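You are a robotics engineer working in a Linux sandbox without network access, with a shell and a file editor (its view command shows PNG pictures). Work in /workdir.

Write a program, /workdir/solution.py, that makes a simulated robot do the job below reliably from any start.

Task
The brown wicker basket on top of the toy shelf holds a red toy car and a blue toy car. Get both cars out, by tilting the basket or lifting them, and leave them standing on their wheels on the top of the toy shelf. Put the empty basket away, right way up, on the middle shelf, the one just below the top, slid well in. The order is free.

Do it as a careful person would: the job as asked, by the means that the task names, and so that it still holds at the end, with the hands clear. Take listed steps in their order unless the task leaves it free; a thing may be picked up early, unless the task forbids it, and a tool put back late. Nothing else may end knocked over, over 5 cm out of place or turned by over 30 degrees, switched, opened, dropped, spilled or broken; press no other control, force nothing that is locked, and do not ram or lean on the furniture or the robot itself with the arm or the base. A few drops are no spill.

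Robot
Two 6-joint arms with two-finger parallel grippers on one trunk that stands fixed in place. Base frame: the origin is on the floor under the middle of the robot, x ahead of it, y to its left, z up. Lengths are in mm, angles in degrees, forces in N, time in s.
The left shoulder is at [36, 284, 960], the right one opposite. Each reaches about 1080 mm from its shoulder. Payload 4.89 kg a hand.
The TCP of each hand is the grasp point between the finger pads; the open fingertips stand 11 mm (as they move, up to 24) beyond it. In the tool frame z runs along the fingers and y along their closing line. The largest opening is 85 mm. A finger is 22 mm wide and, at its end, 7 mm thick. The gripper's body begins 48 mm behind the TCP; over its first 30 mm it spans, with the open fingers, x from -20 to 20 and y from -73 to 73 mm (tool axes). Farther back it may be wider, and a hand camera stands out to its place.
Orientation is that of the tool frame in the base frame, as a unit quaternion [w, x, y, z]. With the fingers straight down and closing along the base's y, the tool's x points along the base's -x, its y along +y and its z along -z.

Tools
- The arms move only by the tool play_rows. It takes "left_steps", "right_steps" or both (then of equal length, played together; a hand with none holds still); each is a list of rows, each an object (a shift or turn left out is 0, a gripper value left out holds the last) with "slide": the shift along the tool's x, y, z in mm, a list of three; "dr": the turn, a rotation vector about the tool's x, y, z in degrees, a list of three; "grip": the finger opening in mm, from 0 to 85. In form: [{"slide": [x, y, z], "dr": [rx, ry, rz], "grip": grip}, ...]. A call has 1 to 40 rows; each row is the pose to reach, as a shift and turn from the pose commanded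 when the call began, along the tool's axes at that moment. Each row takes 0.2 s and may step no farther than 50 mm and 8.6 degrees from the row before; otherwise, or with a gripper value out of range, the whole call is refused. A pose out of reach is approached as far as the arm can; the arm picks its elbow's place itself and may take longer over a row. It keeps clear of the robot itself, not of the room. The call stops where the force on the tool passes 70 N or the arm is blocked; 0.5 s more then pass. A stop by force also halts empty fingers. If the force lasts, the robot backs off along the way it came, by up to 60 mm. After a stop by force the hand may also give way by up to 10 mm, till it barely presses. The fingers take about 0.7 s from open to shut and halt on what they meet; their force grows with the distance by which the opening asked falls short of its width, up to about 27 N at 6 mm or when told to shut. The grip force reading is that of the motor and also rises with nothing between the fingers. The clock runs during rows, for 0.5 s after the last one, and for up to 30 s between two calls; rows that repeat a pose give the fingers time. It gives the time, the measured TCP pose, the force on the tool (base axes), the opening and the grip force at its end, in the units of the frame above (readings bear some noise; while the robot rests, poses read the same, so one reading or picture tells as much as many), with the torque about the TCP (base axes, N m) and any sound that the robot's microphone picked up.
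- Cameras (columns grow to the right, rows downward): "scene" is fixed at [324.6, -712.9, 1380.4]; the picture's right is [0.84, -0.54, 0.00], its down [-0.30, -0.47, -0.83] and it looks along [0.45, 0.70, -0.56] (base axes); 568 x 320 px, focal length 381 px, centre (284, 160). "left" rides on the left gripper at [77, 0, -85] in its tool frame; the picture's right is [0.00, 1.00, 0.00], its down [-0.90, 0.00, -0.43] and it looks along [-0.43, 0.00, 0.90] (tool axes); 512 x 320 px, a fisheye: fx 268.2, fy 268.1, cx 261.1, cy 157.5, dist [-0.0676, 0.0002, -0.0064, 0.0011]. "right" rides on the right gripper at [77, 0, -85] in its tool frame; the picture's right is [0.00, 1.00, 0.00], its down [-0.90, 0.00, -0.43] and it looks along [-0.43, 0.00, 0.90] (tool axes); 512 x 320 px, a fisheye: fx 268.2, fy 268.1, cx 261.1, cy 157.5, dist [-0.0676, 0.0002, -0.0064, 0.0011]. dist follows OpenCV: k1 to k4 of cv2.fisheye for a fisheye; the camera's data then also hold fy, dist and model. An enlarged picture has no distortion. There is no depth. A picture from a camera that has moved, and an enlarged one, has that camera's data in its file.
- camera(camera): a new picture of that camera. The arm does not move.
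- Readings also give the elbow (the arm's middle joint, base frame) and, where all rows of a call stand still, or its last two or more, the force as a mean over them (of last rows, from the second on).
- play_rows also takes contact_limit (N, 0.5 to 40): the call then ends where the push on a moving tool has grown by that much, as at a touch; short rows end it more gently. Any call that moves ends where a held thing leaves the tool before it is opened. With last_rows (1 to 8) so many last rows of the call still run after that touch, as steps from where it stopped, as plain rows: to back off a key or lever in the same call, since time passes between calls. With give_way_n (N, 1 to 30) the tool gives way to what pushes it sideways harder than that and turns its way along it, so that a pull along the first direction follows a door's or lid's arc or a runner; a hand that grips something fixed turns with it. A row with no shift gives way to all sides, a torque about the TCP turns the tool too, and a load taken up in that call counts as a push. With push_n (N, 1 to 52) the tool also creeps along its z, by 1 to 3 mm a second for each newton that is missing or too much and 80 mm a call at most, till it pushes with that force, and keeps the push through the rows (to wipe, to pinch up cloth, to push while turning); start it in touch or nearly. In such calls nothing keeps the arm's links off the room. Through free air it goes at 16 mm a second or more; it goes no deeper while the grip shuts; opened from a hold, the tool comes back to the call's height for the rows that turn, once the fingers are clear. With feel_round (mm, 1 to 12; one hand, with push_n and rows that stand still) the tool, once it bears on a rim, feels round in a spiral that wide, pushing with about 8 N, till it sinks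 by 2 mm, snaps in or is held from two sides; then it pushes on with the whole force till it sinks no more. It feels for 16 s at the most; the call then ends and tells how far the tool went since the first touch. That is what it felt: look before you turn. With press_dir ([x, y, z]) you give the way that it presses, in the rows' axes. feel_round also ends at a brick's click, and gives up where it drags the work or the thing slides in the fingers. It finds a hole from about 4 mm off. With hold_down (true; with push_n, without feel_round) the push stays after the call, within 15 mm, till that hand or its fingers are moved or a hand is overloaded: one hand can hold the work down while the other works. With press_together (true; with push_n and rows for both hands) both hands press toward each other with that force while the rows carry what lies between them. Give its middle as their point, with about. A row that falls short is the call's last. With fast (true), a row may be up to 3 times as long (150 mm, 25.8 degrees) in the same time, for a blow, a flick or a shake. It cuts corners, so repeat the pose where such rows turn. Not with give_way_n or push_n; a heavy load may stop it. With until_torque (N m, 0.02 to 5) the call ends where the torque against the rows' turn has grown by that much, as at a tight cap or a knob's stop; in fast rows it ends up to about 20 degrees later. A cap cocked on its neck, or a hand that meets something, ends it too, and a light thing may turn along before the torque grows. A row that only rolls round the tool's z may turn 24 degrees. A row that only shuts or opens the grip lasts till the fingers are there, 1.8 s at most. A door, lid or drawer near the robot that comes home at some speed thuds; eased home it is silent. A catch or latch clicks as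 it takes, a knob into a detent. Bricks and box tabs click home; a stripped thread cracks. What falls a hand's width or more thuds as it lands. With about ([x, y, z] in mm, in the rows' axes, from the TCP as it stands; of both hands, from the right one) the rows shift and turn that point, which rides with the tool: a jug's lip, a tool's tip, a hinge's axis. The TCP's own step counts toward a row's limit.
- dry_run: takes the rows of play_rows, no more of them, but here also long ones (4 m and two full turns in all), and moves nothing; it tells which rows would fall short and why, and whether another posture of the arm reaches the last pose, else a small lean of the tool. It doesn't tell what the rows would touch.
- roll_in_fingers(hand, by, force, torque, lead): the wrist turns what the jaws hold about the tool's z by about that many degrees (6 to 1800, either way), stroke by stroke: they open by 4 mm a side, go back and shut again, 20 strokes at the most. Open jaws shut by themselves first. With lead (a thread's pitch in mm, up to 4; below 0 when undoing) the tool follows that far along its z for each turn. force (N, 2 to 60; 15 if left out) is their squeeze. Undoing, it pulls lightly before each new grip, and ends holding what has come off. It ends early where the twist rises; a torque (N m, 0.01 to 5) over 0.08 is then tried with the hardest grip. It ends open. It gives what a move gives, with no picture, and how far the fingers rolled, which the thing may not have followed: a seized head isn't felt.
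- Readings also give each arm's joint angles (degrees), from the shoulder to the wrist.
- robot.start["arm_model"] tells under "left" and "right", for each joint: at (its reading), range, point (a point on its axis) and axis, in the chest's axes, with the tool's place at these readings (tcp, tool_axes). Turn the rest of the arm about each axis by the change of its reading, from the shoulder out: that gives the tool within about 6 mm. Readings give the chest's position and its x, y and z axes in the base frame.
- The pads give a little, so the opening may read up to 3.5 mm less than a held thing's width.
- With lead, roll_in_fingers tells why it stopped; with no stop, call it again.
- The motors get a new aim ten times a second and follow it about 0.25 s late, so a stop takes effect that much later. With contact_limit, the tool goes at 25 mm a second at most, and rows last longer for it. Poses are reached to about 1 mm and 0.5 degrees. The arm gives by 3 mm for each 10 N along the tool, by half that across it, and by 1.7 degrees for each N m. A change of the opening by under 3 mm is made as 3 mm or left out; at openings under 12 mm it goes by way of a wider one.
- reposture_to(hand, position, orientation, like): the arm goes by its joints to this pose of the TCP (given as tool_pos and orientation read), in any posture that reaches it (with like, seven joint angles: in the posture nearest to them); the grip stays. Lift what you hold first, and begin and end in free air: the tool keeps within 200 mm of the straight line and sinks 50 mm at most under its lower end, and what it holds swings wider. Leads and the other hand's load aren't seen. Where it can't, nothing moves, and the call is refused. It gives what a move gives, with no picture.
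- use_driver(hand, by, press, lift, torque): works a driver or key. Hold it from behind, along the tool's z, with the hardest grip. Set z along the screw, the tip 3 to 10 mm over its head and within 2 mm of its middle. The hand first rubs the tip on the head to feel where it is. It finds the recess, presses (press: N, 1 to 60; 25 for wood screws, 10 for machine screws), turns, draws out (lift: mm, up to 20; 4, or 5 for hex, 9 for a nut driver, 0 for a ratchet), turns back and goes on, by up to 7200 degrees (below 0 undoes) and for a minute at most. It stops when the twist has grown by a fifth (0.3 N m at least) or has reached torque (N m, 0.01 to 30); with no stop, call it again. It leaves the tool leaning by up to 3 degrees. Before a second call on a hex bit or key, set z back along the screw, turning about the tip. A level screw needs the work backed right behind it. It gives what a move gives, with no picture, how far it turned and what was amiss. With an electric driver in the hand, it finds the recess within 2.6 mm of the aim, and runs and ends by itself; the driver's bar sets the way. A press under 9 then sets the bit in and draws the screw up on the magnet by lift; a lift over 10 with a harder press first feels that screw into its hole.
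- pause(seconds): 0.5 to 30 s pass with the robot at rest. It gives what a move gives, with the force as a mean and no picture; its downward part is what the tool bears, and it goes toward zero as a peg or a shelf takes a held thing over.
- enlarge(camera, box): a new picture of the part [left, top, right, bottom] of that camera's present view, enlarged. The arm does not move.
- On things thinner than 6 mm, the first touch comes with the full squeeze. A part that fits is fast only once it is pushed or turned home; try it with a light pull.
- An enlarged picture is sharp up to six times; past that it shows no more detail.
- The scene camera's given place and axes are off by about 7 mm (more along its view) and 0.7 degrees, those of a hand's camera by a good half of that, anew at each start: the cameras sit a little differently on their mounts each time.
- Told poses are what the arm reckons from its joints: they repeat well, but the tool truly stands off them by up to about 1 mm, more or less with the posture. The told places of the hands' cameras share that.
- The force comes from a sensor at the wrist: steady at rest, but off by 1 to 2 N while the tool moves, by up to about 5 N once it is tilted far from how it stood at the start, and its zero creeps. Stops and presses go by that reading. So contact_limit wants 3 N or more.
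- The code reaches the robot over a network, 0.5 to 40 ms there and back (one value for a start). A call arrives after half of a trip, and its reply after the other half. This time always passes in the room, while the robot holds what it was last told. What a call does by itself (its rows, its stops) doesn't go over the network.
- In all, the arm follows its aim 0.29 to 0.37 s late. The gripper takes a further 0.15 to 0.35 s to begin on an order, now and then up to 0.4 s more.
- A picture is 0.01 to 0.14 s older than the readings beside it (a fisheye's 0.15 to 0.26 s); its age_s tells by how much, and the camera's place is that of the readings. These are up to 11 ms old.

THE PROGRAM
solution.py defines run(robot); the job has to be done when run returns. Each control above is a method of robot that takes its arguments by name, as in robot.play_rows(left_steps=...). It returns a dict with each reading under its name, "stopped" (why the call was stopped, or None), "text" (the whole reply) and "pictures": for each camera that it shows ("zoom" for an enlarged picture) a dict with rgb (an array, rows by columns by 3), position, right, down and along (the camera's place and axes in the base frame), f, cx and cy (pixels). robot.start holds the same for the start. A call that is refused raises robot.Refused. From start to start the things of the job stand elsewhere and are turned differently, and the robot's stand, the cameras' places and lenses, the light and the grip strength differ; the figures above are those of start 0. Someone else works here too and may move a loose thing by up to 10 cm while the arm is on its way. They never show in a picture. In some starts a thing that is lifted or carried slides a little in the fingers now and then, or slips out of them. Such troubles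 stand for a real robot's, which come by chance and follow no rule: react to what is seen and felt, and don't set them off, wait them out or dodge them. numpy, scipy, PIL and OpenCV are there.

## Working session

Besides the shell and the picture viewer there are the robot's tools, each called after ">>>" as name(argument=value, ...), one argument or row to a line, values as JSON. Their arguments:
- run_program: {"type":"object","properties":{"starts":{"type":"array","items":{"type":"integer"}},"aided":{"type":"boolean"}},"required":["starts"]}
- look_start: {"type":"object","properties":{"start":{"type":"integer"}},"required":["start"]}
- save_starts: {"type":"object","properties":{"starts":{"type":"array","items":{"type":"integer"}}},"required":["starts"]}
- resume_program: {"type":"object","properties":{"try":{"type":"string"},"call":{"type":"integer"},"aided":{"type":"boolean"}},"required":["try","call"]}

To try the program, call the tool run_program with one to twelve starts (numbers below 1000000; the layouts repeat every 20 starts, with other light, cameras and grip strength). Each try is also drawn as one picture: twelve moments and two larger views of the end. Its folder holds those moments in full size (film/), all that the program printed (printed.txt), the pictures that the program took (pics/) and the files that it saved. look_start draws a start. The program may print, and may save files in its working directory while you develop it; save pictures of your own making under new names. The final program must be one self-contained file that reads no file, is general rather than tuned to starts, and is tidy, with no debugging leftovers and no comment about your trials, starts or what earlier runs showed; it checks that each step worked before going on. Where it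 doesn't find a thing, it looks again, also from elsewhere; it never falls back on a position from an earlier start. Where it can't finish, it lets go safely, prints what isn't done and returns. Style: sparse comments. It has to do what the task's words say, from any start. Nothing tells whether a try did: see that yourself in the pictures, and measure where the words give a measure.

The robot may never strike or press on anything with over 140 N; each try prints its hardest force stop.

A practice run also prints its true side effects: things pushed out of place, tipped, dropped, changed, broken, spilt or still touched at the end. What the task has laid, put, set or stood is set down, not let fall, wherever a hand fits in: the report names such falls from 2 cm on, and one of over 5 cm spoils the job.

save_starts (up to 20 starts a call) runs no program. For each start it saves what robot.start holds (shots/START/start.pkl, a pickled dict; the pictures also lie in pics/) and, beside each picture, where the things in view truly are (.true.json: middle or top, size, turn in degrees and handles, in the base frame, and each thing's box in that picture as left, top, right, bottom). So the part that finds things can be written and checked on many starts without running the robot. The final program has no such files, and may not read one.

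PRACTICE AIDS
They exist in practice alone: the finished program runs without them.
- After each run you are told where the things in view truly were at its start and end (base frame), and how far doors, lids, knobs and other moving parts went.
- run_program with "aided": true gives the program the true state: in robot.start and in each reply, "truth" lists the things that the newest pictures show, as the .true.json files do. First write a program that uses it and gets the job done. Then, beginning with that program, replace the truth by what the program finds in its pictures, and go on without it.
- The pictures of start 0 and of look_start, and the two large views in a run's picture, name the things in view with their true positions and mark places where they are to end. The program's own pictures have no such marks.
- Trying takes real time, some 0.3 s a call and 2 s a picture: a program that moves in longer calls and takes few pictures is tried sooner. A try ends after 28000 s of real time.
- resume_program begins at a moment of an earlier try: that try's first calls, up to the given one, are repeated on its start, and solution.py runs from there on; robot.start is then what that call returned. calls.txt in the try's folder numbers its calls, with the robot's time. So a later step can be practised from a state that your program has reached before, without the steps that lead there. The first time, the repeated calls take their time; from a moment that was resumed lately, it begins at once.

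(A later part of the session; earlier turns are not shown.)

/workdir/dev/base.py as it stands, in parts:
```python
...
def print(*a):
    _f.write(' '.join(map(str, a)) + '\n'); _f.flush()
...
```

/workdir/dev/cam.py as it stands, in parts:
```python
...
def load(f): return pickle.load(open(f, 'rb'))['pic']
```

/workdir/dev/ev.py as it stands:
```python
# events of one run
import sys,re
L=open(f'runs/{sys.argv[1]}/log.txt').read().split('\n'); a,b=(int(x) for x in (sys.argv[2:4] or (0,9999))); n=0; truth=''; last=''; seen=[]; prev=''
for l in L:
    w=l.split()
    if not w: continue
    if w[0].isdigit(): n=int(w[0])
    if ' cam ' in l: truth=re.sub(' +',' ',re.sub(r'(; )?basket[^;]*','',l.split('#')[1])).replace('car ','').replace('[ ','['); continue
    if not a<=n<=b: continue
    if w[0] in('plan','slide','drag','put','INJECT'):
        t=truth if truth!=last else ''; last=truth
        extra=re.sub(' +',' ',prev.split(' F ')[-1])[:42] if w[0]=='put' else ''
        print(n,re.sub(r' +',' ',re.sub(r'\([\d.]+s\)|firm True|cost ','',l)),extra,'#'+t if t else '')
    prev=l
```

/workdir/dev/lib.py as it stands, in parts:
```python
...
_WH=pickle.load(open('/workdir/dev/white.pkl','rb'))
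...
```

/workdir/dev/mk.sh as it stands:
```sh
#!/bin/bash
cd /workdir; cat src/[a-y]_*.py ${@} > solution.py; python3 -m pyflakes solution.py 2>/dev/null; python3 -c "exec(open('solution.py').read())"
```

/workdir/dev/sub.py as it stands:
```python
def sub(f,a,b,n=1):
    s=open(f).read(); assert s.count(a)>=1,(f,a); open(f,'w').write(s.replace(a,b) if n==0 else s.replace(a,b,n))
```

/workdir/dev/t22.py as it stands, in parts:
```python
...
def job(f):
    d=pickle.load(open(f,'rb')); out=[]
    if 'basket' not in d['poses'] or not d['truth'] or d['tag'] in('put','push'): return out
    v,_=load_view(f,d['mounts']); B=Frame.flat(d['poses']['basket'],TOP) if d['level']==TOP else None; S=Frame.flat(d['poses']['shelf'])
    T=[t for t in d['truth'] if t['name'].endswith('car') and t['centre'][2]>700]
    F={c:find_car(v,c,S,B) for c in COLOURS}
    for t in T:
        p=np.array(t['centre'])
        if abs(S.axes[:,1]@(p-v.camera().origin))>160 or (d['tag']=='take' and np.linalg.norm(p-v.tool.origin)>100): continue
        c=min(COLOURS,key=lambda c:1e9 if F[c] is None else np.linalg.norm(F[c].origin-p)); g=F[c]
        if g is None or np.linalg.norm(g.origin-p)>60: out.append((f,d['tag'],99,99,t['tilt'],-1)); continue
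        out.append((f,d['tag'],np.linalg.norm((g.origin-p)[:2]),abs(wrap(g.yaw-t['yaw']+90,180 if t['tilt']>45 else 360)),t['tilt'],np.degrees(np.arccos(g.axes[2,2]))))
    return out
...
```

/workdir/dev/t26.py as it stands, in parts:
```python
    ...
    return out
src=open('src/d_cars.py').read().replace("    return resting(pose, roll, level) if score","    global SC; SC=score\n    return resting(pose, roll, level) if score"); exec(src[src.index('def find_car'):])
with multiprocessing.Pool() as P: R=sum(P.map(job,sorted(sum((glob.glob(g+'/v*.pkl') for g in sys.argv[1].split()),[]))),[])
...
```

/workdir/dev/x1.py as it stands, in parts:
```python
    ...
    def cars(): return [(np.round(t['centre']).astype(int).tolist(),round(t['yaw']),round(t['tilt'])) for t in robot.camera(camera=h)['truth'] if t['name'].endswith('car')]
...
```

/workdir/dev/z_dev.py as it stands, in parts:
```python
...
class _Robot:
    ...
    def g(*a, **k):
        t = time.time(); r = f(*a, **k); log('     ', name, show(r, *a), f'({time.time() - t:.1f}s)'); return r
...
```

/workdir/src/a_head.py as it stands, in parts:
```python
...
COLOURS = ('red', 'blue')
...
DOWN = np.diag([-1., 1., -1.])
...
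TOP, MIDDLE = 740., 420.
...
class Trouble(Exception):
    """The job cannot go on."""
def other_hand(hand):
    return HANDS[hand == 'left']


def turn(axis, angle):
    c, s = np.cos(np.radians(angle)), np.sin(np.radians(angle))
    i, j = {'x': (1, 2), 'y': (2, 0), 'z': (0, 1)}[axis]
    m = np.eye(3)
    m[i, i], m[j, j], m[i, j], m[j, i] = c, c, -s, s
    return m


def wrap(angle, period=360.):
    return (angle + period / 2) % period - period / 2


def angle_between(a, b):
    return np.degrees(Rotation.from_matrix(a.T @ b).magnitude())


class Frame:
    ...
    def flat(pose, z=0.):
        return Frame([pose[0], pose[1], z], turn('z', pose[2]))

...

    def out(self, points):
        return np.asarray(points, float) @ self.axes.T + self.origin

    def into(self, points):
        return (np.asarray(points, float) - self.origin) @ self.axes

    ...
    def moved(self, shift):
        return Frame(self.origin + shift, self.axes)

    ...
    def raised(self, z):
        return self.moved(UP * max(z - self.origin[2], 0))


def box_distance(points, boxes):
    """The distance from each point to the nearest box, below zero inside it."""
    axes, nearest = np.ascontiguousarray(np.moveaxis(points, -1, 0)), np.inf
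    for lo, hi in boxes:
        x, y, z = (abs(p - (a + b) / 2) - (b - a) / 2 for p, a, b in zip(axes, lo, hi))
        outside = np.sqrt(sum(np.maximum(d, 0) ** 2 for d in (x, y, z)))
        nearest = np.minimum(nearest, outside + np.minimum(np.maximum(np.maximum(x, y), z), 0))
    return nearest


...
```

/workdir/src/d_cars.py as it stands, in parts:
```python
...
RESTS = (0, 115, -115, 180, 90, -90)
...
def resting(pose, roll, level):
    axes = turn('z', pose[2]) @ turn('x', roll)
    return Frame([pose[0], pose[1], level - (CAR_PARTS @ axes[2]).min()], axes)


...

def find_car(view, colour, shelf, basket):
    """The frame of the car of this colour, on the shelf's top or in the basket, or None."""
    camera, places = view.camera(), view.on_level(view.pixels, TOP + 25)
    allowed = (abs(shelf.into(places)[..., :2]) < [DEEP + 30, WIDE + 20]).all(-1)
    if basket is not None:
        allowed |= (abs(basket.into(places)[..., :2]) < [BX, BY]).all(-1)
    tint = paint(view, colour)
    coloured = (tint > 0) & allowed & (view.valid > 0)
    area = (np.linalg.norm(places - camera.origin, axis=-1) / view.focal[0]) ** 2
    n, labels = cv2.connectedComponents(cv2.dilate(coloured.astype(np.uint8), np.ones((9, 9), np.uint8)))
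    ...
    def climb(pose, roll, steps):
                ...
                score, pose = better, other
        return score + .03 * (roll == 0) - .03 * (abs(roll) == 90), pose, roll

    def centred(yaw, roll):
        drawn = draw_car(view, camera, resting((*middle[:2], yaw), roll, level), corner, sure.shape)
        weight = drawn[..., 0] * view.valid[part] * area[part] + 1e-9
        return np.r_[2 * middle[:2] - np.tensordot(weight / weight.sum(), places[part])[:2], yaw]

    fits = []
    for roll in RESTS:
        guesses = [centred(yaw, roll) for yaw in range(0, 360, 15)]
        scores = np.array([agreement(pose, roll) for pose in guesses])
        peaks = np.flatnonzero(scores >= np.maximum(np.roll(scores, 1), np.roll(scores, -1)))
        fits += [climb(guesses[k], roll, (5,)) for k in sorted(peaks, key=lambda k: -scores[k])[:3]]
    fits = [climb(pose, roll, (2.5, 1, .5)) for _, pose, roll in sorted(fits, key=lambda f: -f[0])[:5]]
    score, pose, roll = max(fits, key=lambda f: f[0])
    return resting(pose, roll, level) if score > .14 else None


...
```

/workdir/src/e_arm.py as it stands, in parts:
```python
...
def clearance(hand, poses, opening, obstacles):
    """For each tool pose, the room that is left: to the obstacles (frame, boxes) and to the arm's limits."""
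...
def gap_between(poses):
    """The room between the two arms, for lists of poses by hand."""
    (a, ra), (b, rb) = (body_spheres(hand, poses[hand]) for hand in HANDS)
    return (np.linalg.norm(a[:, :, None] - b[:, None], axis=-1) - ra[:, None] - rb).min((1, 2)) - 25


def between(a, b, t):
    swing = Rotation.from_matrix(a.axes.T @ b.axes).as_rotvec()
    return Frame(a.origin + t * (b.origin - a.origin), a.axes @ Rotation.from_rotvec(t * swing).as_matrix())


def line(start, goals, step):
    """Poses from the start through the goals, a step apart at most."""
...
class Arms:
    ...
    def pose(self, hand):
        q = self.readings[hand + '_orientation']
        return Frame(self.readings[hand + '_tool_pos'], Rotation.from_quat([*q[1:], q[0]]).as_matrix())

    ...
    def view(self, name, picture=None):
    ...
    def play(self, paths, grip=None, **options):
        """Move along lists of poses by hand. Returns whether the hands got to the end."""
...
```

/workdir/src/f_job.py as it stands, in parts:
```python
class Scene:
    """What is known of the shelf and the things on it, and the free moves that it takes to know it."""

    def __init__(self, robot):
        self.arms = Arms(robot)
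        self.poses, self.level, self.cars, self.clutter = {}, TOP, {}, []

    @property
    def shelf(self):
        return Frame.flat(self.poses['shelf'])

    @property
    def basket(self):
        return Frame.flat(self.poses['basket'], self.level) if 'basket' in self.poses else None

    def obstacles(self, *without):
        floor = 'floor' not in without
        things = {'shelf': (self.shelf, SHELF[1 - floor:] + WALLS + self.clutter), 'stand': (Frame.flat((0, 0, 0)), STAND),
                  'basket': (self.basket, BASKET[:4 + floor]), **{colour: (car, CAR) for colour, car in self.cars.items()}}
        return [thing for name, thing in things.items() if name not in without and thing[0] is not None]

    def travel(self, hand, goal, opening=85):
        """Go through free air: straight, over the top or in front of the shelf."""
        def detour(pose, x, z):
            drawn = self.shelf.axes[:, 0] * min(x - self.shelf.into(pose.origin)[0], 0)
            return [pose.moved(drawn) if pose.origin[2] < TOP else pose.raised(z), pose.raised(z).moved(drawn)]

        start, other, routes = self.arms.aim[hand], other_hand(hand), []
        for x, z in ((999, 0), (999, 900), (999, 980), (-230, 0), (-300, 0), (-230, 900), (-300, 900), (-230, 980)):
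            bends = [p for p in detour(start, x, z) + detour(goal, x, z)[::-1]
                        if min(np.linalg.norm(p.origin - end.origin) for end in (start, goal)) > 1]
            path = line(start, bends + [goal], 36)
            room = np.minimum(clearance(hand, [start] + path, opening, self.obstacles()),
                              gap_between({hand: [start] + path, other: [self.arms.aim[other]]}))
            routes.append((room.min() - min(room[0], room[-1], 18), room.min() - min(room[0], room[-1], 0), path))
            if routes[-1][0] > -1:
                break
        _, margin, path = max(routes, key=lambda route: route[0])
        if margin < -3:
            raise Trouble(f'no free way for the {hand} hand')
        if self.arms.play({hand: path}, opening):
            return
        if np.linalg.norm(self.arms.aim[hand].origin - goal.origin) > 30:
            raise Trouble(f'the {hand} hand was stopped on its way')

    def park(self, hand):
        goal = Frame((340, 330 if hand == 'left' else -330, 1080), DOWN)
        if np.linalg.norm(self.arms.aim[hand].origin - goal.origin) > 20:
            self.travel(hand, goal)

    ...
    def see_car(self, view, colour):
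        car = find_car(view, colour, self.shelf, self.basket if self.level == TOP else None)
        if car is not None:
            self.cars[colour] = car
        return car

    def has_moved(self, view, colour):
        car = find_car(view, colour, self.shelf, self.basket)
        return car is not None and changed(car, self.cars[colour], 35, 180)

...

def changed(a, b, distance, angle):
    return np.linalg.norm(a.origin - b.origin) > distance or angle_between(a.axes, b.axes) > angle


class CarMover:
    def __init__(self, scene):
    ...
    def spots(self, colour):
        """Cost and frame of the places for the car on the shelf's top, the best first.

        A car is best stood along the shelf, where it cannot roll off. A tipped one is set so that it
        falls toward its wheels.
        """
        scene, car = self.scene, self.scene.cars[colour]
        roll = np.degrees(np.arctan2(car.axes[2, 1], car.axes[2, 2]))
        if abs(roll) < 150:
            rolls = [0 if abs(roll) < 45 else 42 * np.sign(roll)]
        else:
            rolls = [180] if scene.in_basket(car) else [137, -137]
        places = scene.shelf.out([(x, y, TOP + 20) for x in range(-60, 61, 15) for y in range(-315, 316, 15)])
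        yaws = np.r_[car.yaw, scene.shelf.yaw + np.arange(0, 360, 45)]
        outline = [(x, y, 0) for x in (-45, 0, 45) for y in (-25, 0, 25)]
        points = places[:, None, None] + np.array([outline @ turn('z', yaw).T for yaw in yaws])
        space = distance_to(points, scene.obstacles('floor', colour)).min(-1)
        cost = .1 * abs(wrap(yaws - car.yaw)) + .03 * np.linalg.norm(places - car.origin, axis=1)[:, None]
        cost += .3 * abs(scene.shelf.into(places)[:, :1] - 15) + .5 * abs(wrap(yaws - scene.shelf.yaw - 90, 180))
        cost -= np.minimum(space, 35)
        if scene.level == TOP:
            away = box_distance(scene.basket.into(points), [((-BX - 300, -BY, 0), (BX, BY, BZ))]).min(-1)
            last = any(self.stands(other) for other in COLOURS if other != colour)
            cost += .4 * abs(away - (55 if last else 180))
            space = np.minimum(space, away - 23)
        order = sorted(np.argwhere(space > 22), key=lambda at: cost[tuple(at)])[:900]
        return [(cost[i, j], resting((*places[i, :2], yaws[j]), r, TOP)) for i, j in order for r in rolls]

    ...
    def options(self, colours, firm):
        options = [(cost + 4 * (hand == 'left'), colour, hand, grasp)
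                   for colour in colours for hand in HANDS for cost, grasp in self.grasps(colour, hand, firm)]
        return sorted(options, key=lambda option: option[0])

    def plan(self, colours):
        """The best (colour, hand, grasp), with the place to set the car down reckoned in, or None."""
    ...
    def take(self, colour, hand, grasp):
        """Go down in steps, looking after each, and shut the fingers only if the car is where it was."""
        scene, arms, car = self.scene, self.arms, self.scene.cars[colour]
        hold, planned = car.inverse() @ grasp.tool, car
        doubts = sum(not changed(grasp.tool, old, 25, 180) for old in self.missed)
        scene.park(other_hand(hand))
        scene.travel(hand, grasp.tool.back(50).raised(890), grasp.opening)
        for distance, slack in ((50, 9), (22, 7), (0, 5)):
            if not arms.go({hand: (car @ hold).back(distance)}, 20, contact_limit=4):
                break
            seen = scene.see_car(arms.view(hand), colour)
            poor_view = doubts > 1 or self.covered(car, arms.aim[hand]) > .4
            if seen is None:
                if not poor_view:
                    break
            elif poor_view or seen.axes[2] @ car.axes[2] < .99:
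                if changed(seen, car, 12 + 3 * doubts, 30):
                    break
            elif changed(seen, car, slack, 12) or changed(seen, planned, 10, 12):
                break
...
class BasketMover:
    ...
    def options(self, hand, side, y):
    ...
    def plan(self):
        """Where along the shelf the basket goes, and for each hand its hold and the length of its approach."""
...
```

View /workdir/dev/v.png

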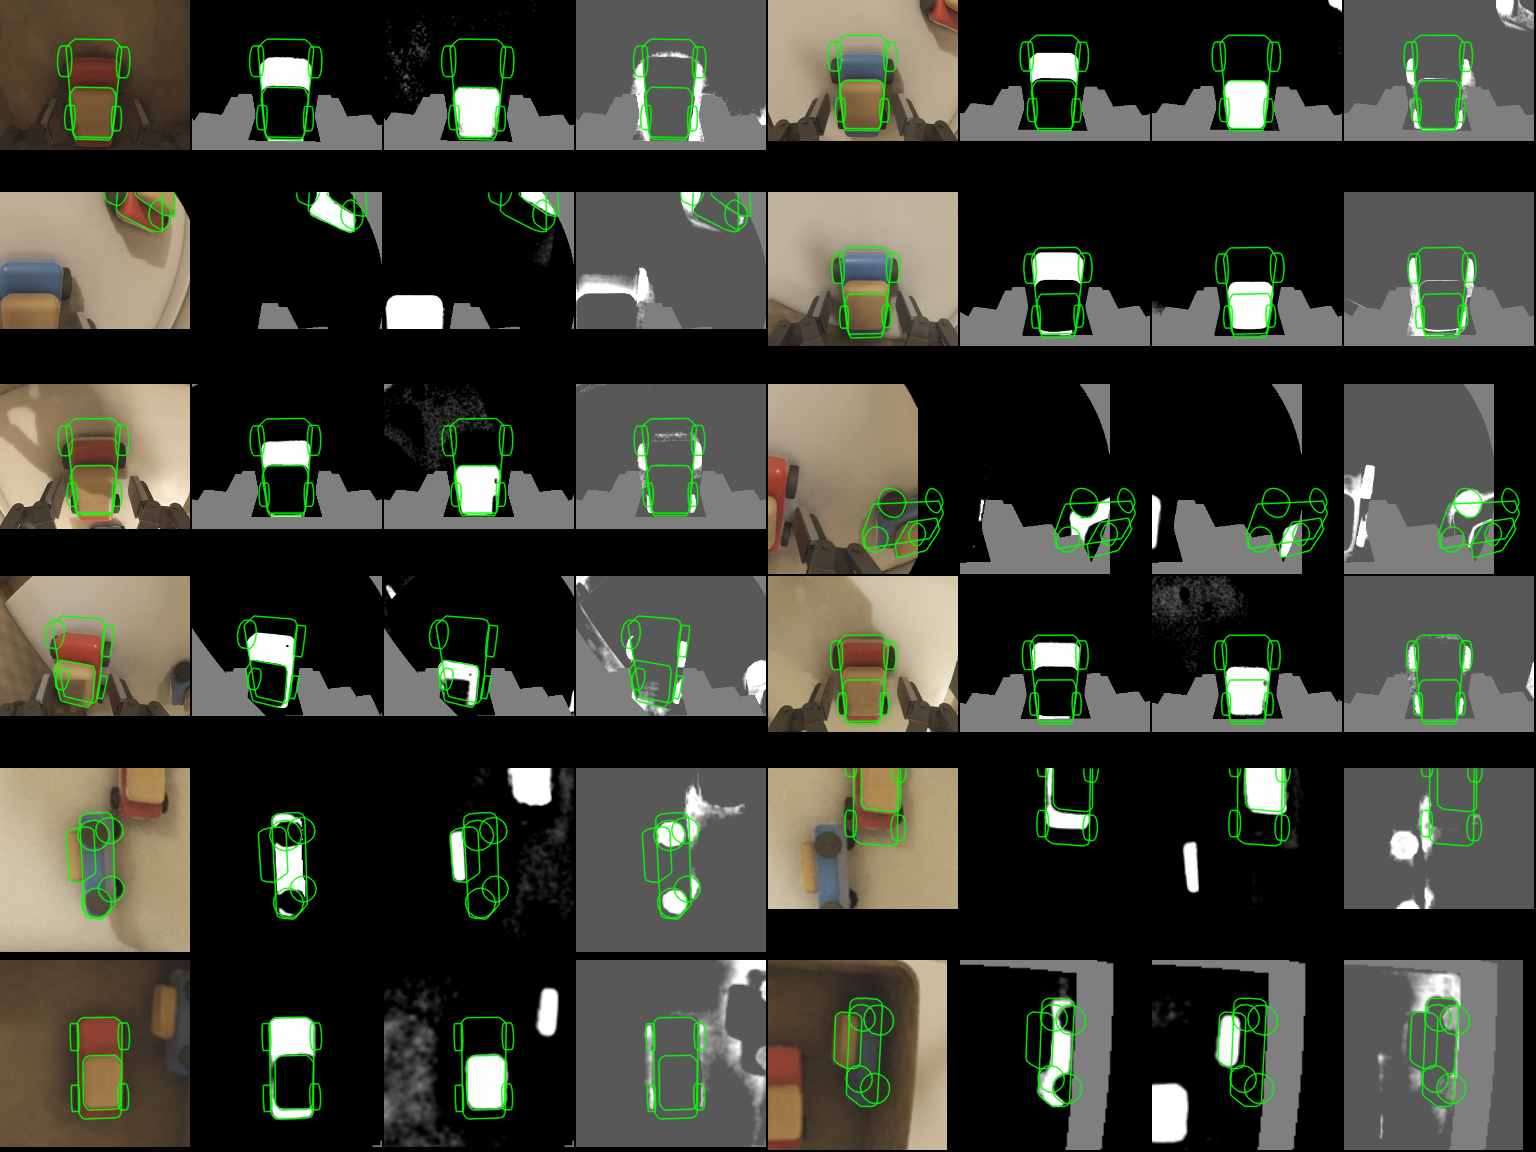

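```bash
cd /workdir && python3 - <<'E'
exec(open('dev/sub.py').read())
sub('src/d_cars.py','''def find_car(view, colour, shelf, basket):
    """The frame of the car of this colour, on the shelf's top or in the basket, or None."""''','''def find_car(view, colour, shelf, basket, expected=None):
    """The frame of the car of this colour, on the shelf's top or in the basket, or None."""''')
sub('src/d_cars.py','''    fits = []
    for roll in RESTS:
''','''    fits = []
    if expected is not None and np.linalg.norm(expected.origin - middle) < 70:
        roll = min(RESTS, key=lambda roll: abs(wrap(roll - expected.roll)))
        fits.append(climb(np.r_[expected.origin[:2], expected.yaw], roll, (2.5,)))
    for roll in RESTS:
''')
sub('src/a_head.py','''    def out(self, points):''','''    @property
    def roll(self):
        return np.degrees(np.arctan2(self.axes[2, 1], self.axes[2, 2]))

    def out(self, points):''')
sub('src/f_job.py','''        roll = np.degrees(np.arctan2(car.axes[2, 1], car.axes[2, 2]))
        if abs(roll) < 150:
            rolls = [0 if abs(roll) < 45 else 42 * np.sign(roll)]''','''        if abs(car.roll) < 150:
            rolls = [0 if abs(car.roll) < 45 else 42 * np.sign(car.roll)]''')
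sub('src/f_job.py','''self.basket if self.level == TOP else None)
        if car is not None:''','''self.basket if self.level == TOP else None, self.cars.get(colour))
        if car is not None:''')
sub('src/f_job.py','''        car = find_car(view, colour, self.shelf, self.basket)
''','''        car = find_car(view, colour, self.shelf, self.basket, self.cars[colour])
''')
sub('dev/t22.py',"""    F={c:find_car(v,c,S,B) for c in COLOURS}
""","""    F={c:find_car(v,c,S,B) for c in COLOURS}
    for c in COLOURS:
        if F[c] is not None and d['tag']=='take':
            t=min(T,key=lambda t:np.linalg.norm(F[c].origin-t['centre']))
            if t['tilt']<10 and abs(wrap(F[c].yaw-t['yaw']+90))>90: F[c]=find_car(v,c,S,B,resting(np.r_[t['centre'][:2],t['yaw']-90]+[2,-2,2],0,TOP))
""")
E
python3 dev/t22.py 'runs/019_start[0-9] runs/019_start1[012356] runs/016_* runs/022_*' | head -50; python3 dev/ev.py 023_start14 | cut -c1-170 | head -70
```

```text
look_down 394 pos [ 2.4  4.1  7.7 40.5] yaw [ 1.  2.  6. 86.]
run 141 pos [ 2.   3.2  6.1 14.4] yaw [  1.    2.  107.6 178. ]
take 376 pos [1.5 3.2 5.  6.6] yaw [0. 1. 2. 4.]
20 bad
016_start7/v019 run 99 99 0 -1
019_start0/v054 run 99 99 115 -1
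019_start0/v056 look_down 40.0 86.0 115.0 0.0
019_start1/v043 look_down 8.0 2.0 174.0 180.0
019_start1/v054 look_down 8.0 1.0 174.0 180.0
019_start11/v133 take 99 99 0 -1
019_start12/v020 run 99 99 0 -1
019_start13/v020 run 99 99 180 -1
019_start13/v062 run 7.0 2.0 115.0 115.0
019_start3/v020 run 99 99 0 -1
019_start9/v020 run 99 99 0 -1
019_start9/v043 look_down 7.0 4.0 0.0 0.0
019_start9/v054 look_down 7.0 6.0 0.0 0.0
019_start9/v065 look_down 9.0 11.0 0.0 0.0
019_start9/v086 look_down 8.0 4.0 0.0 0.0
022_start50/v037 run 3.0 178.0 0.0 0.0
022_start51/v062 run 14.0 176.0 0.0 0.0
7  plan red right 1.5 o 64 [ -3 -76 772] [-0. 0. 0.]   # [-6 -76 766] 180 t0; [-6 -196 766] 180 t0
17  put False [-15 240 760] 90 roll 0  [0 0 0] o 50.0 0 held thing injected 
22  plan red right 1.5 o 64 [ 1 -60 772] [83. 0. 0.]   # [-1 -59 766] 81 t0; [-6 -196 766] 180 t0
33  plan blue right 1.5 o 64 [ -5 -198 772] [-0. 0. 0.]   
43  put False [-15 225 760] 90 roll 0  [0 0 0] o 50.0 0 held thing injected 
48  plan None   # [-12 -62 766] 91 t0; [36 -81 766] 86 t180
48  slide blue False   
59  slide red True   
61  plan blue right 4.5 o 64 [ 38 -82 776] [86. -9. 0.]   # [-52 -131 766] 90 t0; [36 -81 766] 87 t180
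72  put False [-15 240 760] 90 roll 180  [0 0 2] o 37.6 18 stopped in row 5 (right  
79  plan blue right 0.0 o 64 [-14 238 783] [90. 0. 0.]   # [-52 -131 766] 90 t0; [-15 238 760] 90 t180
90  put False [-15 225 763] 90 roll 137  [0 2 1] o 38.0 26 stopped in row 5 (right  
97  plan blue right 6.3 o 60 [-16 217 775] [ 88. 16. -11.]   # [-52 -131 766] 90 t0; [-24 223 763] 90 t115
106  plan blue right 6.3 o 60 [-16 218 775] [-91. -16. 11.]   
115  plan blue left 6.3 o 60 [-16 223 775] [-87. -16. -11.]   
126  plan blue left 6.3 o 60 [-16 224 775] [94. 16. 11.]   
137  plan blue right 6.3 o 60 [-16 216 775] [ 89. 16. -11.]   
148  plan blue right 6.3 o 60 [-15 215 775] [-91. -16. 11.]   
157  plan blue left 6.3 o 60 [-16 222 775] [-88. -16. -11.]   
168  plan red right 5.5 o 64 [ -46 -130 776] [-89. -9. 0.]   
179  put True [ 60 180 760] 90 roll 0  [-1 1 0] o 38.0 24 stopped in row 5 (right 
186  plan blue left 6.3 o 60 [-16 223 775] [94. 16. 11.]   # [61 184 760] 90 t0; [-24 223 763] 90 t115
197  plan blue left 6.3 o 60 [-16 222 775] [-88. -16. -11.]   
208  plan blue left 6.3 o 60 [-17 224 775] [92. 16. 11.]   
219  plan blue right 13.8 o 50 [-19 217 775] [-94. -7. 11.]   
228  INJECT basket off by [18.4 5.2]  
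228  plan -30 {'left': (([-30., 142., 56.]), ([ -0., 0., -15.])), 'right': (([-117., -30., 56.]), ([90., 0., 0.]))}   
237  plan -30 {'left': (([-30., 142., 56.]), ([ -0., 0., -15.])), 'right': (([-117., -30., 56.]), ([90., 0., 0.]))}   
270  plan blue right 13.8 o 50 [-19 217 775] [ 88. 7. -11.]   
281  put False [ 15 60 772] 90 roll 42  [0 1 1] o 34.8 26 stopped in row 5 (right  
288  plan blue right 1.5 o 64 [ -1 54 766] [-87. 0. 0.]   # [61 184 760] 90 t0; [-4 58 760] -83 t0
301  plan blue right 1.5 o 64 [ -2 56 766] [95. 0. 0.]   
312  put True [ 15 45 760] -90 roll 0  [-1 1 1] o 38.0 26 stopped in row 5 (right 
```

```bash
cd /workdir && awk '$1==97,$1==128' runs/023_start14/log.txt | cut -c1-170 | head -60; python3 dev/t25.py 023_start14:100:b 023_start14:102:b 023_start14:104:b 019_start0:56:b 019_start0:56:r 019_start0:54:b 019_start9:65:b 019_start9:65:r| cut -c1-120
```

```text
 97 cam right # car [ -52 -131  766] 90 t0; car [-24 223 763] 90 t115; basket [  -5 -136  785] -0 t0
      find_car blue [-22 222 764] 90 roll 115 (0.1s)
      plan blue right cost 6.3 o 60 firm True [-16 217 775] [ 88.  16. -11.] (1.0s)
 98 play r t178 [ -2 206 890] F [0 0 0] o 60.0 0 
 99 play r t182 [ -2 206 822] F [ 0 -1  0] o 60.0 0 
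100 cam right # car [ -52 -131  766] 90 t0; car [-24 223 763] 90 t115; basket [  -5 -136  785] -0 t0
      find_car blue [-26 223 764] -90 roll -115 (0.2s)
101 play r t183 [ -2 206 822] F [ 0 -1  0] o 60.0 0 
102 play r t185 [ -2 206 890] F [0 0 0] o 60.0 0 
103 play r t188 [ -23 -138 1024] F [0 1 0] o 85.2 0 
104 cam right # car [ -52 -131  766] 90 t0; car [-24 223 763] 90 t115; basket [  -5 -136  785] -0 t0
      best_fit basket [  -4 -139    0] -1 roll 0 0.80 (0.2s)
      find_car red [ -50 -133  766] 91 roll 0 (0.2s)
      find_car blue [-22 220 764] 90 roll 115 (0.1s)
105 play r t192 [ -69  220 1019] F [0 1 0] o 85.2 0 
106 cam right # car [ -52 -131  766] 90 t0; car [-24 223 763] 90 t115; basket [  -5 -136  785] -0 t0
      find_car blue [-22 224 764] 91 roll 115 (0.1s)
      plan blue right cost 6.3 o 60 firm True [-16 218 775] [-91. -16.  11.] (1.1s)
107 play r t196 [ -1 208 890] F [0 0 0] o 60.0 0 
108 play r t200 [ -2 208 822] F [0 0 0] o 60.0 0 
109 cam right # car [ -52 -131  766] 90 t0; car [-24 223 763] 90 t115; basket [  -5 -136  785] -0 t0
      find_car blue [-24 219 764] -91 roll -115 (0.2s)
110 play r t201 [ -2 208 822] F [0 0 0] o 60.0 0 
111 play r t203 [ -2 208 890] F [ 1 -1  0] o 60.0 0 
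112 play r t206 [ -22 -139 1024] F [0 0 0] o 85.2 0 
113 cam right # car [ -52 -131  766] 90 t0; car [-24 223 763] 90 t115; basket [  -5 -136  785] -0 t0
      best_fit basket [  -5 -139    0] -0 roll 0 0.79 (0.3s)
      find_car red [ -51 -133  766] 90 roll 0 (0.2s)
      find_car blue [-24 221 764] 90 roll 115 (0.1s)
114 play r t210 [ -72  221 1020] F [-1  1  0] o 85.2 0 
115 cam right # car [ -52 -131  766] 90 t0; car [-24 223 763] 90 t115; basket [  -5 -136  785] -0 t0
      find_car blue [-22 223 764] 91 roll 115 (0.2s)
      plan blue left cost 6.3 o 60 firm True [-16 223 775] [-87. -16. -11.] (2.0s)
116 play r t216 [-384 -228 1081] F [0 1 0] o 85.2 0 
117 play l t219 [ -3 232 890] F [-1  0  0] o 60.4 0 
118 play l t223 [ -3 233 821] F [-2  0  0] o 60.4 0 
119 cam left # car [ -52 -131  766] 90 t0; car [-24 223 763] 90 t115; basket [  -5 -136  785] -0 t0
      find_car blue [-24 222 764] -90 roll -115 (0.6s)
120 play l t224 [ -3 233 821] F [-1  0  0] o 60.4 0 
121 play l t226 [ -3 233 889] F [-1  0  0] o 60.4 0 
122 play r t229 [ -22 -138 1024] F [-1  0  0] o 85.2 0 
123 cam right # car [ -52 -131  766] 90 t0; car [-24 223 763] 90 t115; basket [  -5 -136  785] -0 t0
      best_fit basket [  -2 -136    0] -0 roll 0 0.79 (0.4s)
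      find_car red [ -48 -130  766] 91 roll 0 (0.3s)
      find_car blue [-20 224 764] 90 roll 115 (0.4s)
124 play l t234 [-385  433 1079] F [ 0  0 -1] o 85.2 0 
125 play r t237 [ -67  224 1020] F [0 1 0] o 85.2 0 
126 cam right # car [ -52 -131  766] 90 t0; car [-24 223 763] 90 t115; basket [  -5 -136  785] -0 t0
      find_car blue [-22 224 764] 92 roll 115 (0.3s)
      plan blue left cost 6.3 o 60 firm True [-16 224 775] [94. 16. 11.] (1.9s)
127 play r t242 [-384 -228 1081] F [0 1 0] o 85.2 0 
128 play l t246 [ -3 233 889] F [-1  0  0] o 60.4 0 
023_start14:100:b [(0.46, 268, -115), (0.4, 88, 115), (0.2, 90, 90), (0.23, 269, -90), (0.18, 270, 90)]Traceback (most recent call last):
  File "/workdir/dev/t25.py", line 7, in <module>
    r,n,c=a.split(':'); f=f'runs/{r}/v{int(n):03d}.pkl'; d=pickle.load(open(f,'rb'))
                                                                       ~~~~^^^^^^^^
FileNotFoundError: [Errno 2] No such file or directory: 'runs/023_start14/v102.pkl'
```

View /workdir/dev/v.png

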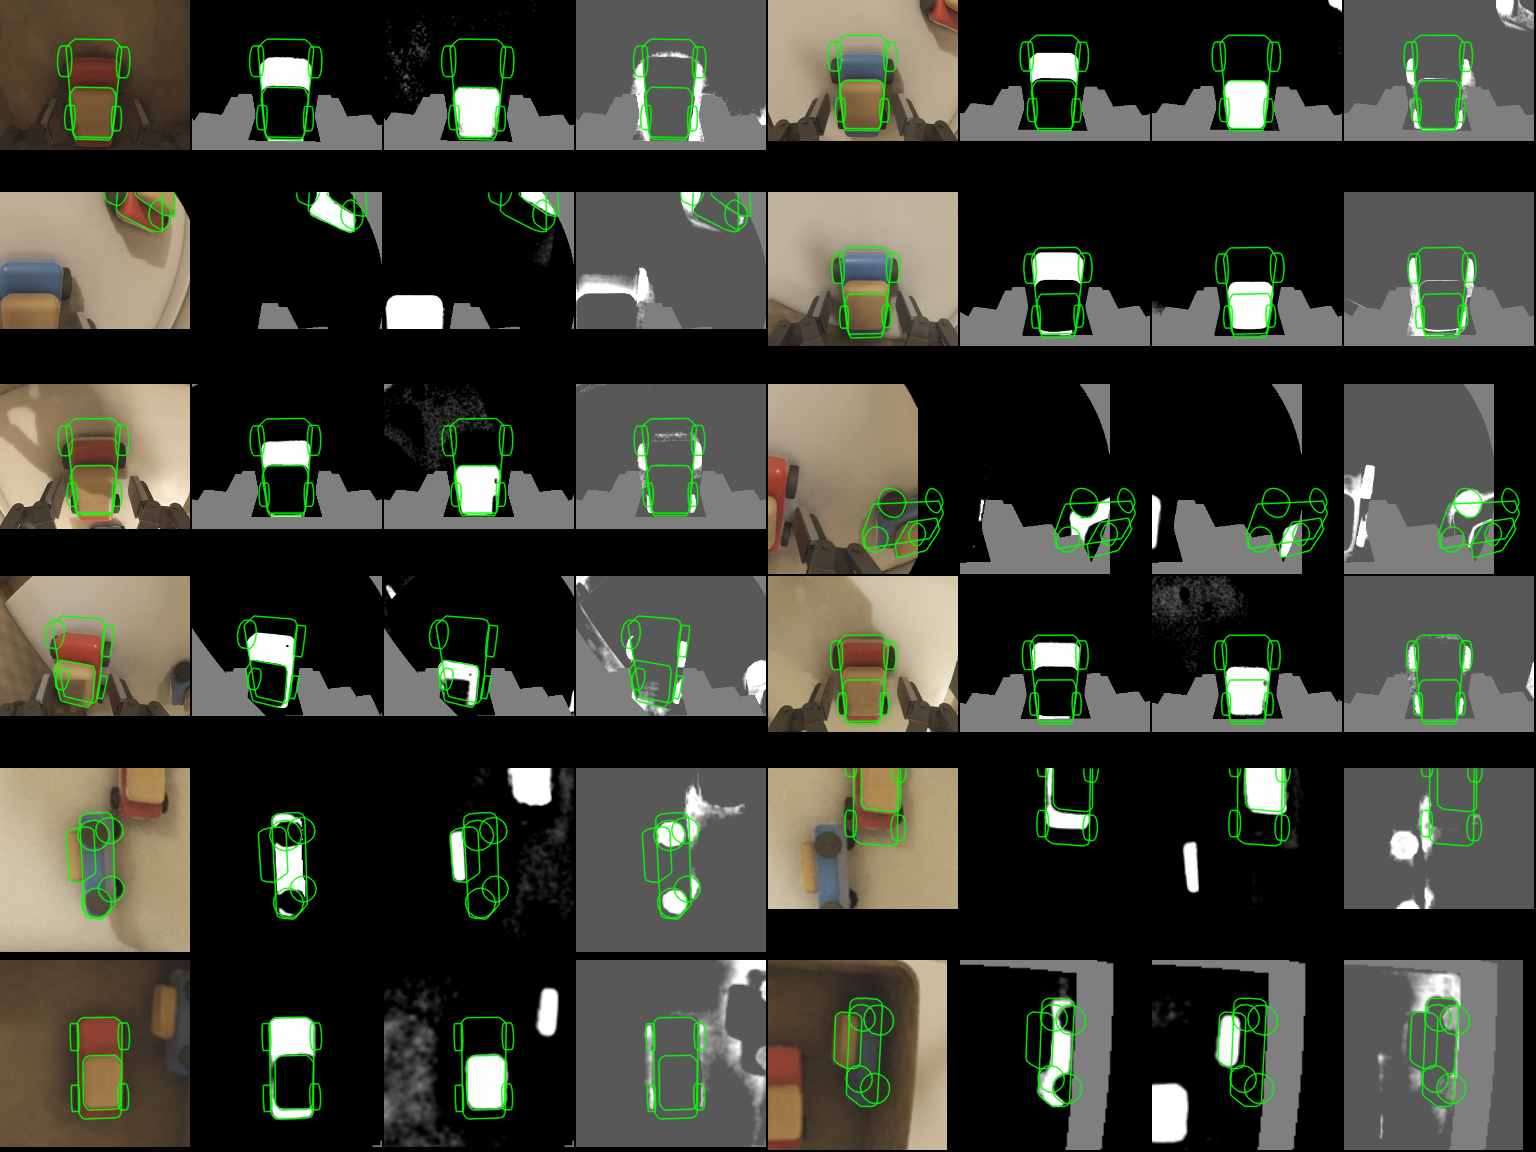

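```bash
cd /workdir && awk '$1==104,0' runs/023_start0/log.txt | cut -c1-170 | head -30; cat runs/023_start0/printed.txt | tail -5; cat dev/t27.py
```

```text
104 play r t172 [ -2 234 766] F [-1  1  0] o 38.0 26 
105 play r t173 [ -2 234 798] F [ 0  1 -1] o 38.0 26 
106 play r t175 [  0 227 797] F [ 0  0 -1] o 38.0 26 
107 play r t177 [  0 227 766] F [0 1 1] o 38.0 26 stopped in row 5 (right hand): the force on the tool changed by as much as 
      put True [  0 225 760] -90 roll 0 (16.1s)
108 play r t178 [  0 227 766] F [0 1 0] o 54.0 0 
109 play r t180 [ -1 227 889] F [ 0  1 -1] o 54.0 0 
110 cam right # car [  0 224 760] -91 t0; car [ -57 -150  766] 180 t0; basket [-58 -90 785] -0 t0
      find_car red [  1 222 760] -92 roll 0 (0.2s)
111 play r t183 [-106  -91 1018] F [0 1 0] o 84.7 0 
112 cam right # car [  0 224 760] -91 t0; car [ -57 -150  766] 180 t0; basket [-58 -90 785] -0 t0
      best_fit basket [-56 -90   0] -0 roll 0 0.72 (0.2s)
      find_car red [  4 228 760] -94 roll 0 (0.1s)
      find_car blue [ -59 -150  766] 180 roll 0 (0.1s)
      plan blue right cost 6.3 o 64 firm True [ -67 -150  775] [180.   0.  24.] (0.2s)
END car [  0 224 760] -91 t0; car [ -57 -150  766] 180 t0; basket [-58 -90 785] -0 t0
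Trouble: no free way for the right hand.
Not done: the blue car is not stood on the top, the basket is not put away.
# offline: random car poses, how often plan / slide exist
exec(open('dev/t19.py').read().split("PATHS=[]")[0])
import sys, multiprocessing
def job(seed):
    rng=np.random.default_rng(seed); s=int(rng.integers(20)); sc=mkscene(s); cm=CarMover(sc); del sc.cars['blue']
    roll=rng.choice([0,0,115,-115,180])
    for _ in range(1000):
        inside=seed%2
        p=sc.basket.out([rng.uniform(-100,100),rng.uniform(-125,125),0]) if inside else sc.shelf.out([rng.uniform(-125,125),rng.uniform(-100,340),0])
        car=resting([*p[:2],rng.uniform(0,360)],roll,TOP+6*inside)
        if sc.in_basket(car)==inside and distance_to(car.out(CAR_PARTS),sc.obstacles('floor','red')).min()>0: break
    sc.cars['red']=car; start=(sc.basket if inside else sc.shelf).into(car.origin)[:2],round(wrap(car.yaw-sc.shelf.yaw)); ev=''; t=time.time()
    class A:
        aim={}
        def play(s,paths,**k):
            for h,p in paths.items(): sc.cars['red']=sc.cars['red'].moved(p[-1].origin-s.aim[h].origin)
        def go(s,g,*a,push_n=None,**k):
            for h,p in g.items():
                if push_n: sc.cars['red']=sc.cars['red'].moved(p.origin-s.aim[h].origin)
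                s.aim[h]=p
    cm.arms=A(); cm.take=lambda c,h,g:(A.aim.__setitem__(h,g.tool),True)[1]; cm.let_go=lambda *a:0; sc.park=sc.travel=lambda *a:0
    for k in range(4):
        if cm.plan(['red']): ev+='P'; break
        if cm.slide('red'): ev+='S'
        elif cm.drag('red'): ev+='D'
        else: ev+='X'; break
    return ev,s,inside,roll,start,round(time.time()-t,1)
with multiprocessing.Pool() as P: R=P.map(job,range(int(sys.argv[1])))
print(collections.Counter((r[2],r[0]) for r in R), max(r[-1] for r in R))
for r in R:
    if r[0][-1]!='P' or 'D' in r[0]: print(*r)
```

```bash
cd /workdir && python3 - <<'E'
exec(open('dev/sub.py').read())
s=open('src/f_job.py').read()
a=s.index('    def travel(self'); b=s.index('    def park(self')
s=s[:a]+'''    def route(self, hand, goal, opening):
        """A way through free air, straight, over the top or in front of the shelf, or None."""
        def detour(pose, x, z):
            drawn = self.shelf.axes[:, 0] * min(x - self.shelf.into(pose.origin)[0], 0)
            return [pose.moved(drawn) if pose.origin[2] < TOP else pose.raised(z), pose.raised(z).moved(drawn)]

        start, other, routes = self.arms.aim[hand], other_hand(hand), []
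        lanes = ((999, 0), (999, 900), (999, 980), (-230, 0), (-300, 0), (-230, 900), (-300, 900), (-230, 980))
        swings = (False, True) if angle_between(start.axes, goal.axes) > 100 else (False,)
        for (x, z), long_way in itertools.product(lanes, swings):
            out, back = detour(start, x, z), detour(goal, x, z)[::-1]
            half = between(out[-1], back[0], .5)
            bends = out + [Frame(half.origin, turn('z', 180) @ half.axes)] * long_way + back
            path = line(start, [p for p in bends if changed(p, start, 1, 1) and changed(p, goal, 1, 1)] + [goal], 36)
            room = np.minimum(clearance(hand, [start] + path, opening, self.obstacles()),
                              gap_between({hand: [start] + path, other: [self.arms.aim[other]]}))
            routes.append((room.min() - min(room[0], room[-1], 18), room.min() - min(room[0], room[-1], 0), path))
            if routes[-1][0] > -1:
                break
        _, margin, path = max(routes, key=lambda route: route[0])
        return path if margin > -3 else None

    def travel(self, hand, goal, opening=85, path=None):
        path = path or self.route(hand, goal, opening)
        if path is None:
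            raise Trouble(f'no free way for the {hand} hand')
        if not self.arms.play({hand: path}, opening) and changed(self.arms.aim[hand], goal, 30, 20):
            raise Trouble(f'the {hand} hand was stopped on its way')

'''+s[b:]
s=s.replace('''def changed(a, b, distance, angle):
    return np.linalg.norm(a.origin - b.origin) > distance or angle_between(a.axes, b.axes) > angle


''','')
open('src/f_job.py','w').write(s)
sub('src/a_head.py','''def box_distance(''','''def changed(a, b, distance, angle):
    return np.linalg.norm(a.origin - b.origin) > distance or angle_between(a.axes, b.axes) > angle


def box_distance(''')
sub('src/f_job.py','''        scene.travel(hand, grasp.tool.back(50).raised(890), grasp.opening)
        for distance''','''        above = grasp.tool.back(50).raised(890)
        path = scene.route(hand, above, grasp.opening)
        if path is None:
            self.missed.append(grasp.tool)
            return False
        scene.travel(hand, above, grasp.opening, path)
        for distance''')
sub('src/f_job.py','''            poor_view = doubts > 1''','''            if seen is not None and seen.axes[:, 0] @ car.axes[:, 0] < 0:
                seen = seen @ Frame.flat((0, 0, 180))  # its two ends are easily mistaken for each other
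            poor_view = doubts > 1''')
E
cat > dev/t39.py <<'E'
exec(open('dev/lib.py').read())
d=pickle.load(open('runs/023_start0/v112.pkl','rb'))
class R: start=d['readings']
sc=Scene(R); sc.poses=d['poses']; sc.arms.mounts=d['mounts']; sc.arms.whites=_WH['runs/023_start0']; sc.clutter=d['clutter']
v=sc.arms.view('right',d['pic'])
for c in COLOURS: sc.see_car(v,c)
cm=CarMover(sc); c,h,g=cm.plan(['blue']); print(h,g.cost,g.tool.yaw-sc.shelf.yaw)
p=sc.route(h,g.tool.back(50).raised(890),64); print([round(wrap(q.yaw-sc.shelf.yaw+180)) for q in p])
E
python3 dev/t39.py; dev/mk.sh dev/z_dev.py; touch dev/drop.txt
```

```text
right 5.452997664737536 -181.13075091653326
[0, 0, -1, -1, -1]
```

```bash
cd /workdir && cat >> dev/t39.py <<'E'
for cost,_,h,g in cm.options(['blue'],True):
    p=sc.route(h,g.tool.back(50).raised(890),64); print(h,round(cost,1),round(wrap(g.tool.yaw-sc.shelf.yaw+180)),p and [round(wrap(q.yaw-sc.shelf.yaw+180)) for q in p[::4]])
for y in (170,178,-178,-170):
    G=Frame(g.tool.back(50).raised(890).origin,turn('z',sc.shelf.yaw+y)@turn('y',24)@DOWN); p=sc.route('right',G,64); print(y,clearance('right',[G],64,[]),p and [round(wrap(q.yaw-sc.shelf.yaw+180)) for q in p[::4]])
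E
python3 dev/t39.py
```

```text
right 5.452997664737536 -181.13075091653326
[0, 0, -1, -1, -1]
right -6.3 -1 [0, -1]
right -3.3 -1 [0, -1]
right -2.8 -1 [0, -1]
right -2.7 179 [0, -7, -38, -68, -99, -129, -159, 179, 179]
right -2.1 -1 [0]
right -2.0 -1 [0, -1]
right -1.2 179 [-7, -38, -68, -98, -128, -158]
right -0.3 179 [0, -7, -38, -69, -100, -129, -159, 179]
left 9.2 179 [-45, -59, -86, -113, -141, -168, 179]
left 10.9 -1 [-45, -41, -33, -24, -15, -6, -1]
left 12.2 179 [-45, -59, -86, -113, -141, -168, 179]
left 13.9 -1 [-45, -41, -33, -24, -15, -6, -1]
170 [41.9] [0, -7, -37, -67, -97, -125, -154, 177, 170]
178 [75.7] [0, -7, -38, -70, -101, -130, -159, 178, 178]
-178 [92.8] [-7, -38, -68, -98, -129, -161]
-170 [111.] [0, -7, -37, -67, -98, -129, -162, -170]
```

>>> run_program(
  starts=[57],
  aided=true,
)

```text
start 57: the program ran to its end; ended at 551 s after 315 calls; force stops 0; side effects: toy car was dropped, not set down; toy car was let fall 8 cm into its place; picture: runs/024_start57/film.png
truly, at the start (base frame, mm): toy car middle [720.0, -205.0, 766.0], turned -90.0 degrees; toy shelf top shelf top [725.0, -50.0, 740.0], turned -90.0 degrees; toy car middle [720.0, -325.0, 766.0], turned -90.0 degrees; apple basket middle [720.0, -265.0, 785.0], turned 0.0 degrees; toy shelf second shelf top [725.0, -50.0, 420.0], turned -90.0 degrees; letter block middle [806.0, 153.0, 760.0], turned -67.0 degrees
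truly, at the end (base frame, mm): toy car middle [740.0, -31.0, 760.0], turned 0.0 degrees; toy shelf top shelf top [725.0, -50.0, 740.0], turned -90.0 degrees; toy car middle [711.0, 87.0, 760.0], turned 180.0 degrees; apple basket middle [746.0, -82.0, 465.0], turned 0.0 degrees; toy shelf second shelf top [725.0, -50.0, 420.0], turned -90.0 degrees; letter block middle [806.0, 153.0, 760.0], turned -67.0 degrees
truly, parts that move: family room light switch turns from -25 (shut) to 25 (open) degrees: 25 at the start, 25 to 25 on the way, 25 at the end
Trouble: the cars could not be taken and set down.
Done: both cars stand on the top, the basket is on the middle shelf.
```

```bash
cd /workdir && python3 dev/ev.py 024_start57 | cut -c1-170 | head -70
```

```text
7  plan blue right 1.5 o 64 [ -3 -277 772] [0. 0. 0.]   # [-5 -154 766] -180 t0; [-5 -274 766] -180 t0
16  put False [-15 150 760] -90 roll 0  [ 0 1 -1] o 29.4 0 stopped in row 21 (righ 
21  plan blue right 1.5 o 64 [ -10 -204 772] [-77. 0. 0.]   # [-5 -134 766] 170 t0; [-12 -202 766] -75 t0
31  put False [-15 150 760] -90 roll 0  [-1 -1 1] o 49.6 0 held thing injected 
38  plan red right 9.4 o 64 [ -6 -142 779] [-9. 18. 0.]   # [-5 -134 766] 170 t0; [-66 -30 763] -15 t115
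47  put False [-15 150 760] 90 roll 0  [-2 -1 0] o 30.4 0 stopped in row 6 (right 
54  plan red right 1.5 o 64 [ -33 -166 772] [36. 0. 0.]   # [-32 -163 766] -144 t0; [-66 -30 763] -15 t115
63  plan red right 1.5 o 64 [ -41 -222 772] [32. 0. 0.]   # [-41 -220 766] -148 t0; [-66 -30 763] -15 t115
73  put False [-15 150 760] -90 roll 0  [-1 0 0] o 49.6 0 held thing injected 
82  plan red right 3.2 o 60 [ 83 47 779] [ 17. 25. -12.]   # [81 58 763] -160 t115; [-66 -30 763] -15 t115
92  put False [-30 150 772] 90 roll 42  [-1 1 -1] o 25.3 0 stopped in row 21 (righ 
101  plan None   # [120 100 761] -90 t177; [-66 -30 763] -15 t115
101  slide red False   
110  slide blue True   # [120 100 761] -90 t177; [-62 -32 763] -20 t115
116  plan None   
116  slide blue False   
116  slide red False   
121  drag blue True   
127  plan None   
127  slide red False   
127  slide blue False   
132  drag red True   
138  plan None   # [101 85 763] -88 t115; [-62 -32 763] -20 t115
149  slide blue True   # [101 85 763] -88 t115; [-56 -33 763] -22 t115
155  plan blue right 0.8 o 60 [-18 15 777] [-28. -25. -0.]   # [101 85 763] -88 t115; [-27 11 763] -28 t115
166  put False [-15 135 772] 90 roll 42  [-1 2 -1] o 33.9 27 stopped in row 5 (righ 
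175  plan blue right 1.5 o 64 [-34 137 766] [-90. 0. 0.]   # [101 85 763] -88 t115; [-32 136 760] 90 t0
186  put True [-15 135 760] 90 roll 0  [0 0 0] o 38.1 27 stopped in row 5 (right  
193  plan None   # [101 85 763] -88 t115; [-15 138 760] 90 t0
193  slide red False   
198  drag red True   
202  plan red right 9.0 o 60 [ 77 11 777] [-79. 18. 0.]   # [75 17 765] -80 t90; [-15 138 760] 90 t0
211  put False [ 0 15 772] 90 roll 42  [-1 1 -2] o 33.6 0  
218  plan None   # [108 15 763] -90 t115; [-15 138 760] 90 t0
226  slide red True   
230  plan None   
241  slide red True   
245  plan red right 0.8 o 60 [ 48 12 777] [ 86. -25. 0.]   # [54 14 763] -93 t115; [-15 138 760] 90 t0
256  put False [ 0 15 772] -90 roll -42  [-1 1 0] o 33.9 31 stopped in row 5 (right 
263  plan red right 1.5 o 64 [-19 15 766] [-90. 0. 0.]   # [-21 17 760] -91 t0; [-15 138 760] 90 t0
274  put True [ 15 15 760] -90 roll 0  [0 0 2] o 38.1 27 stopped in row 5 (right  
279  plan -30 {'left': (([-30., 142., 56.]), ([ -0., 0., -15.])), 'right': (([-117., -30., 56.]), ([90., 0., 0.]))}   # [14 20 760] -90 t0; [-15 138 760] 90 t0
```

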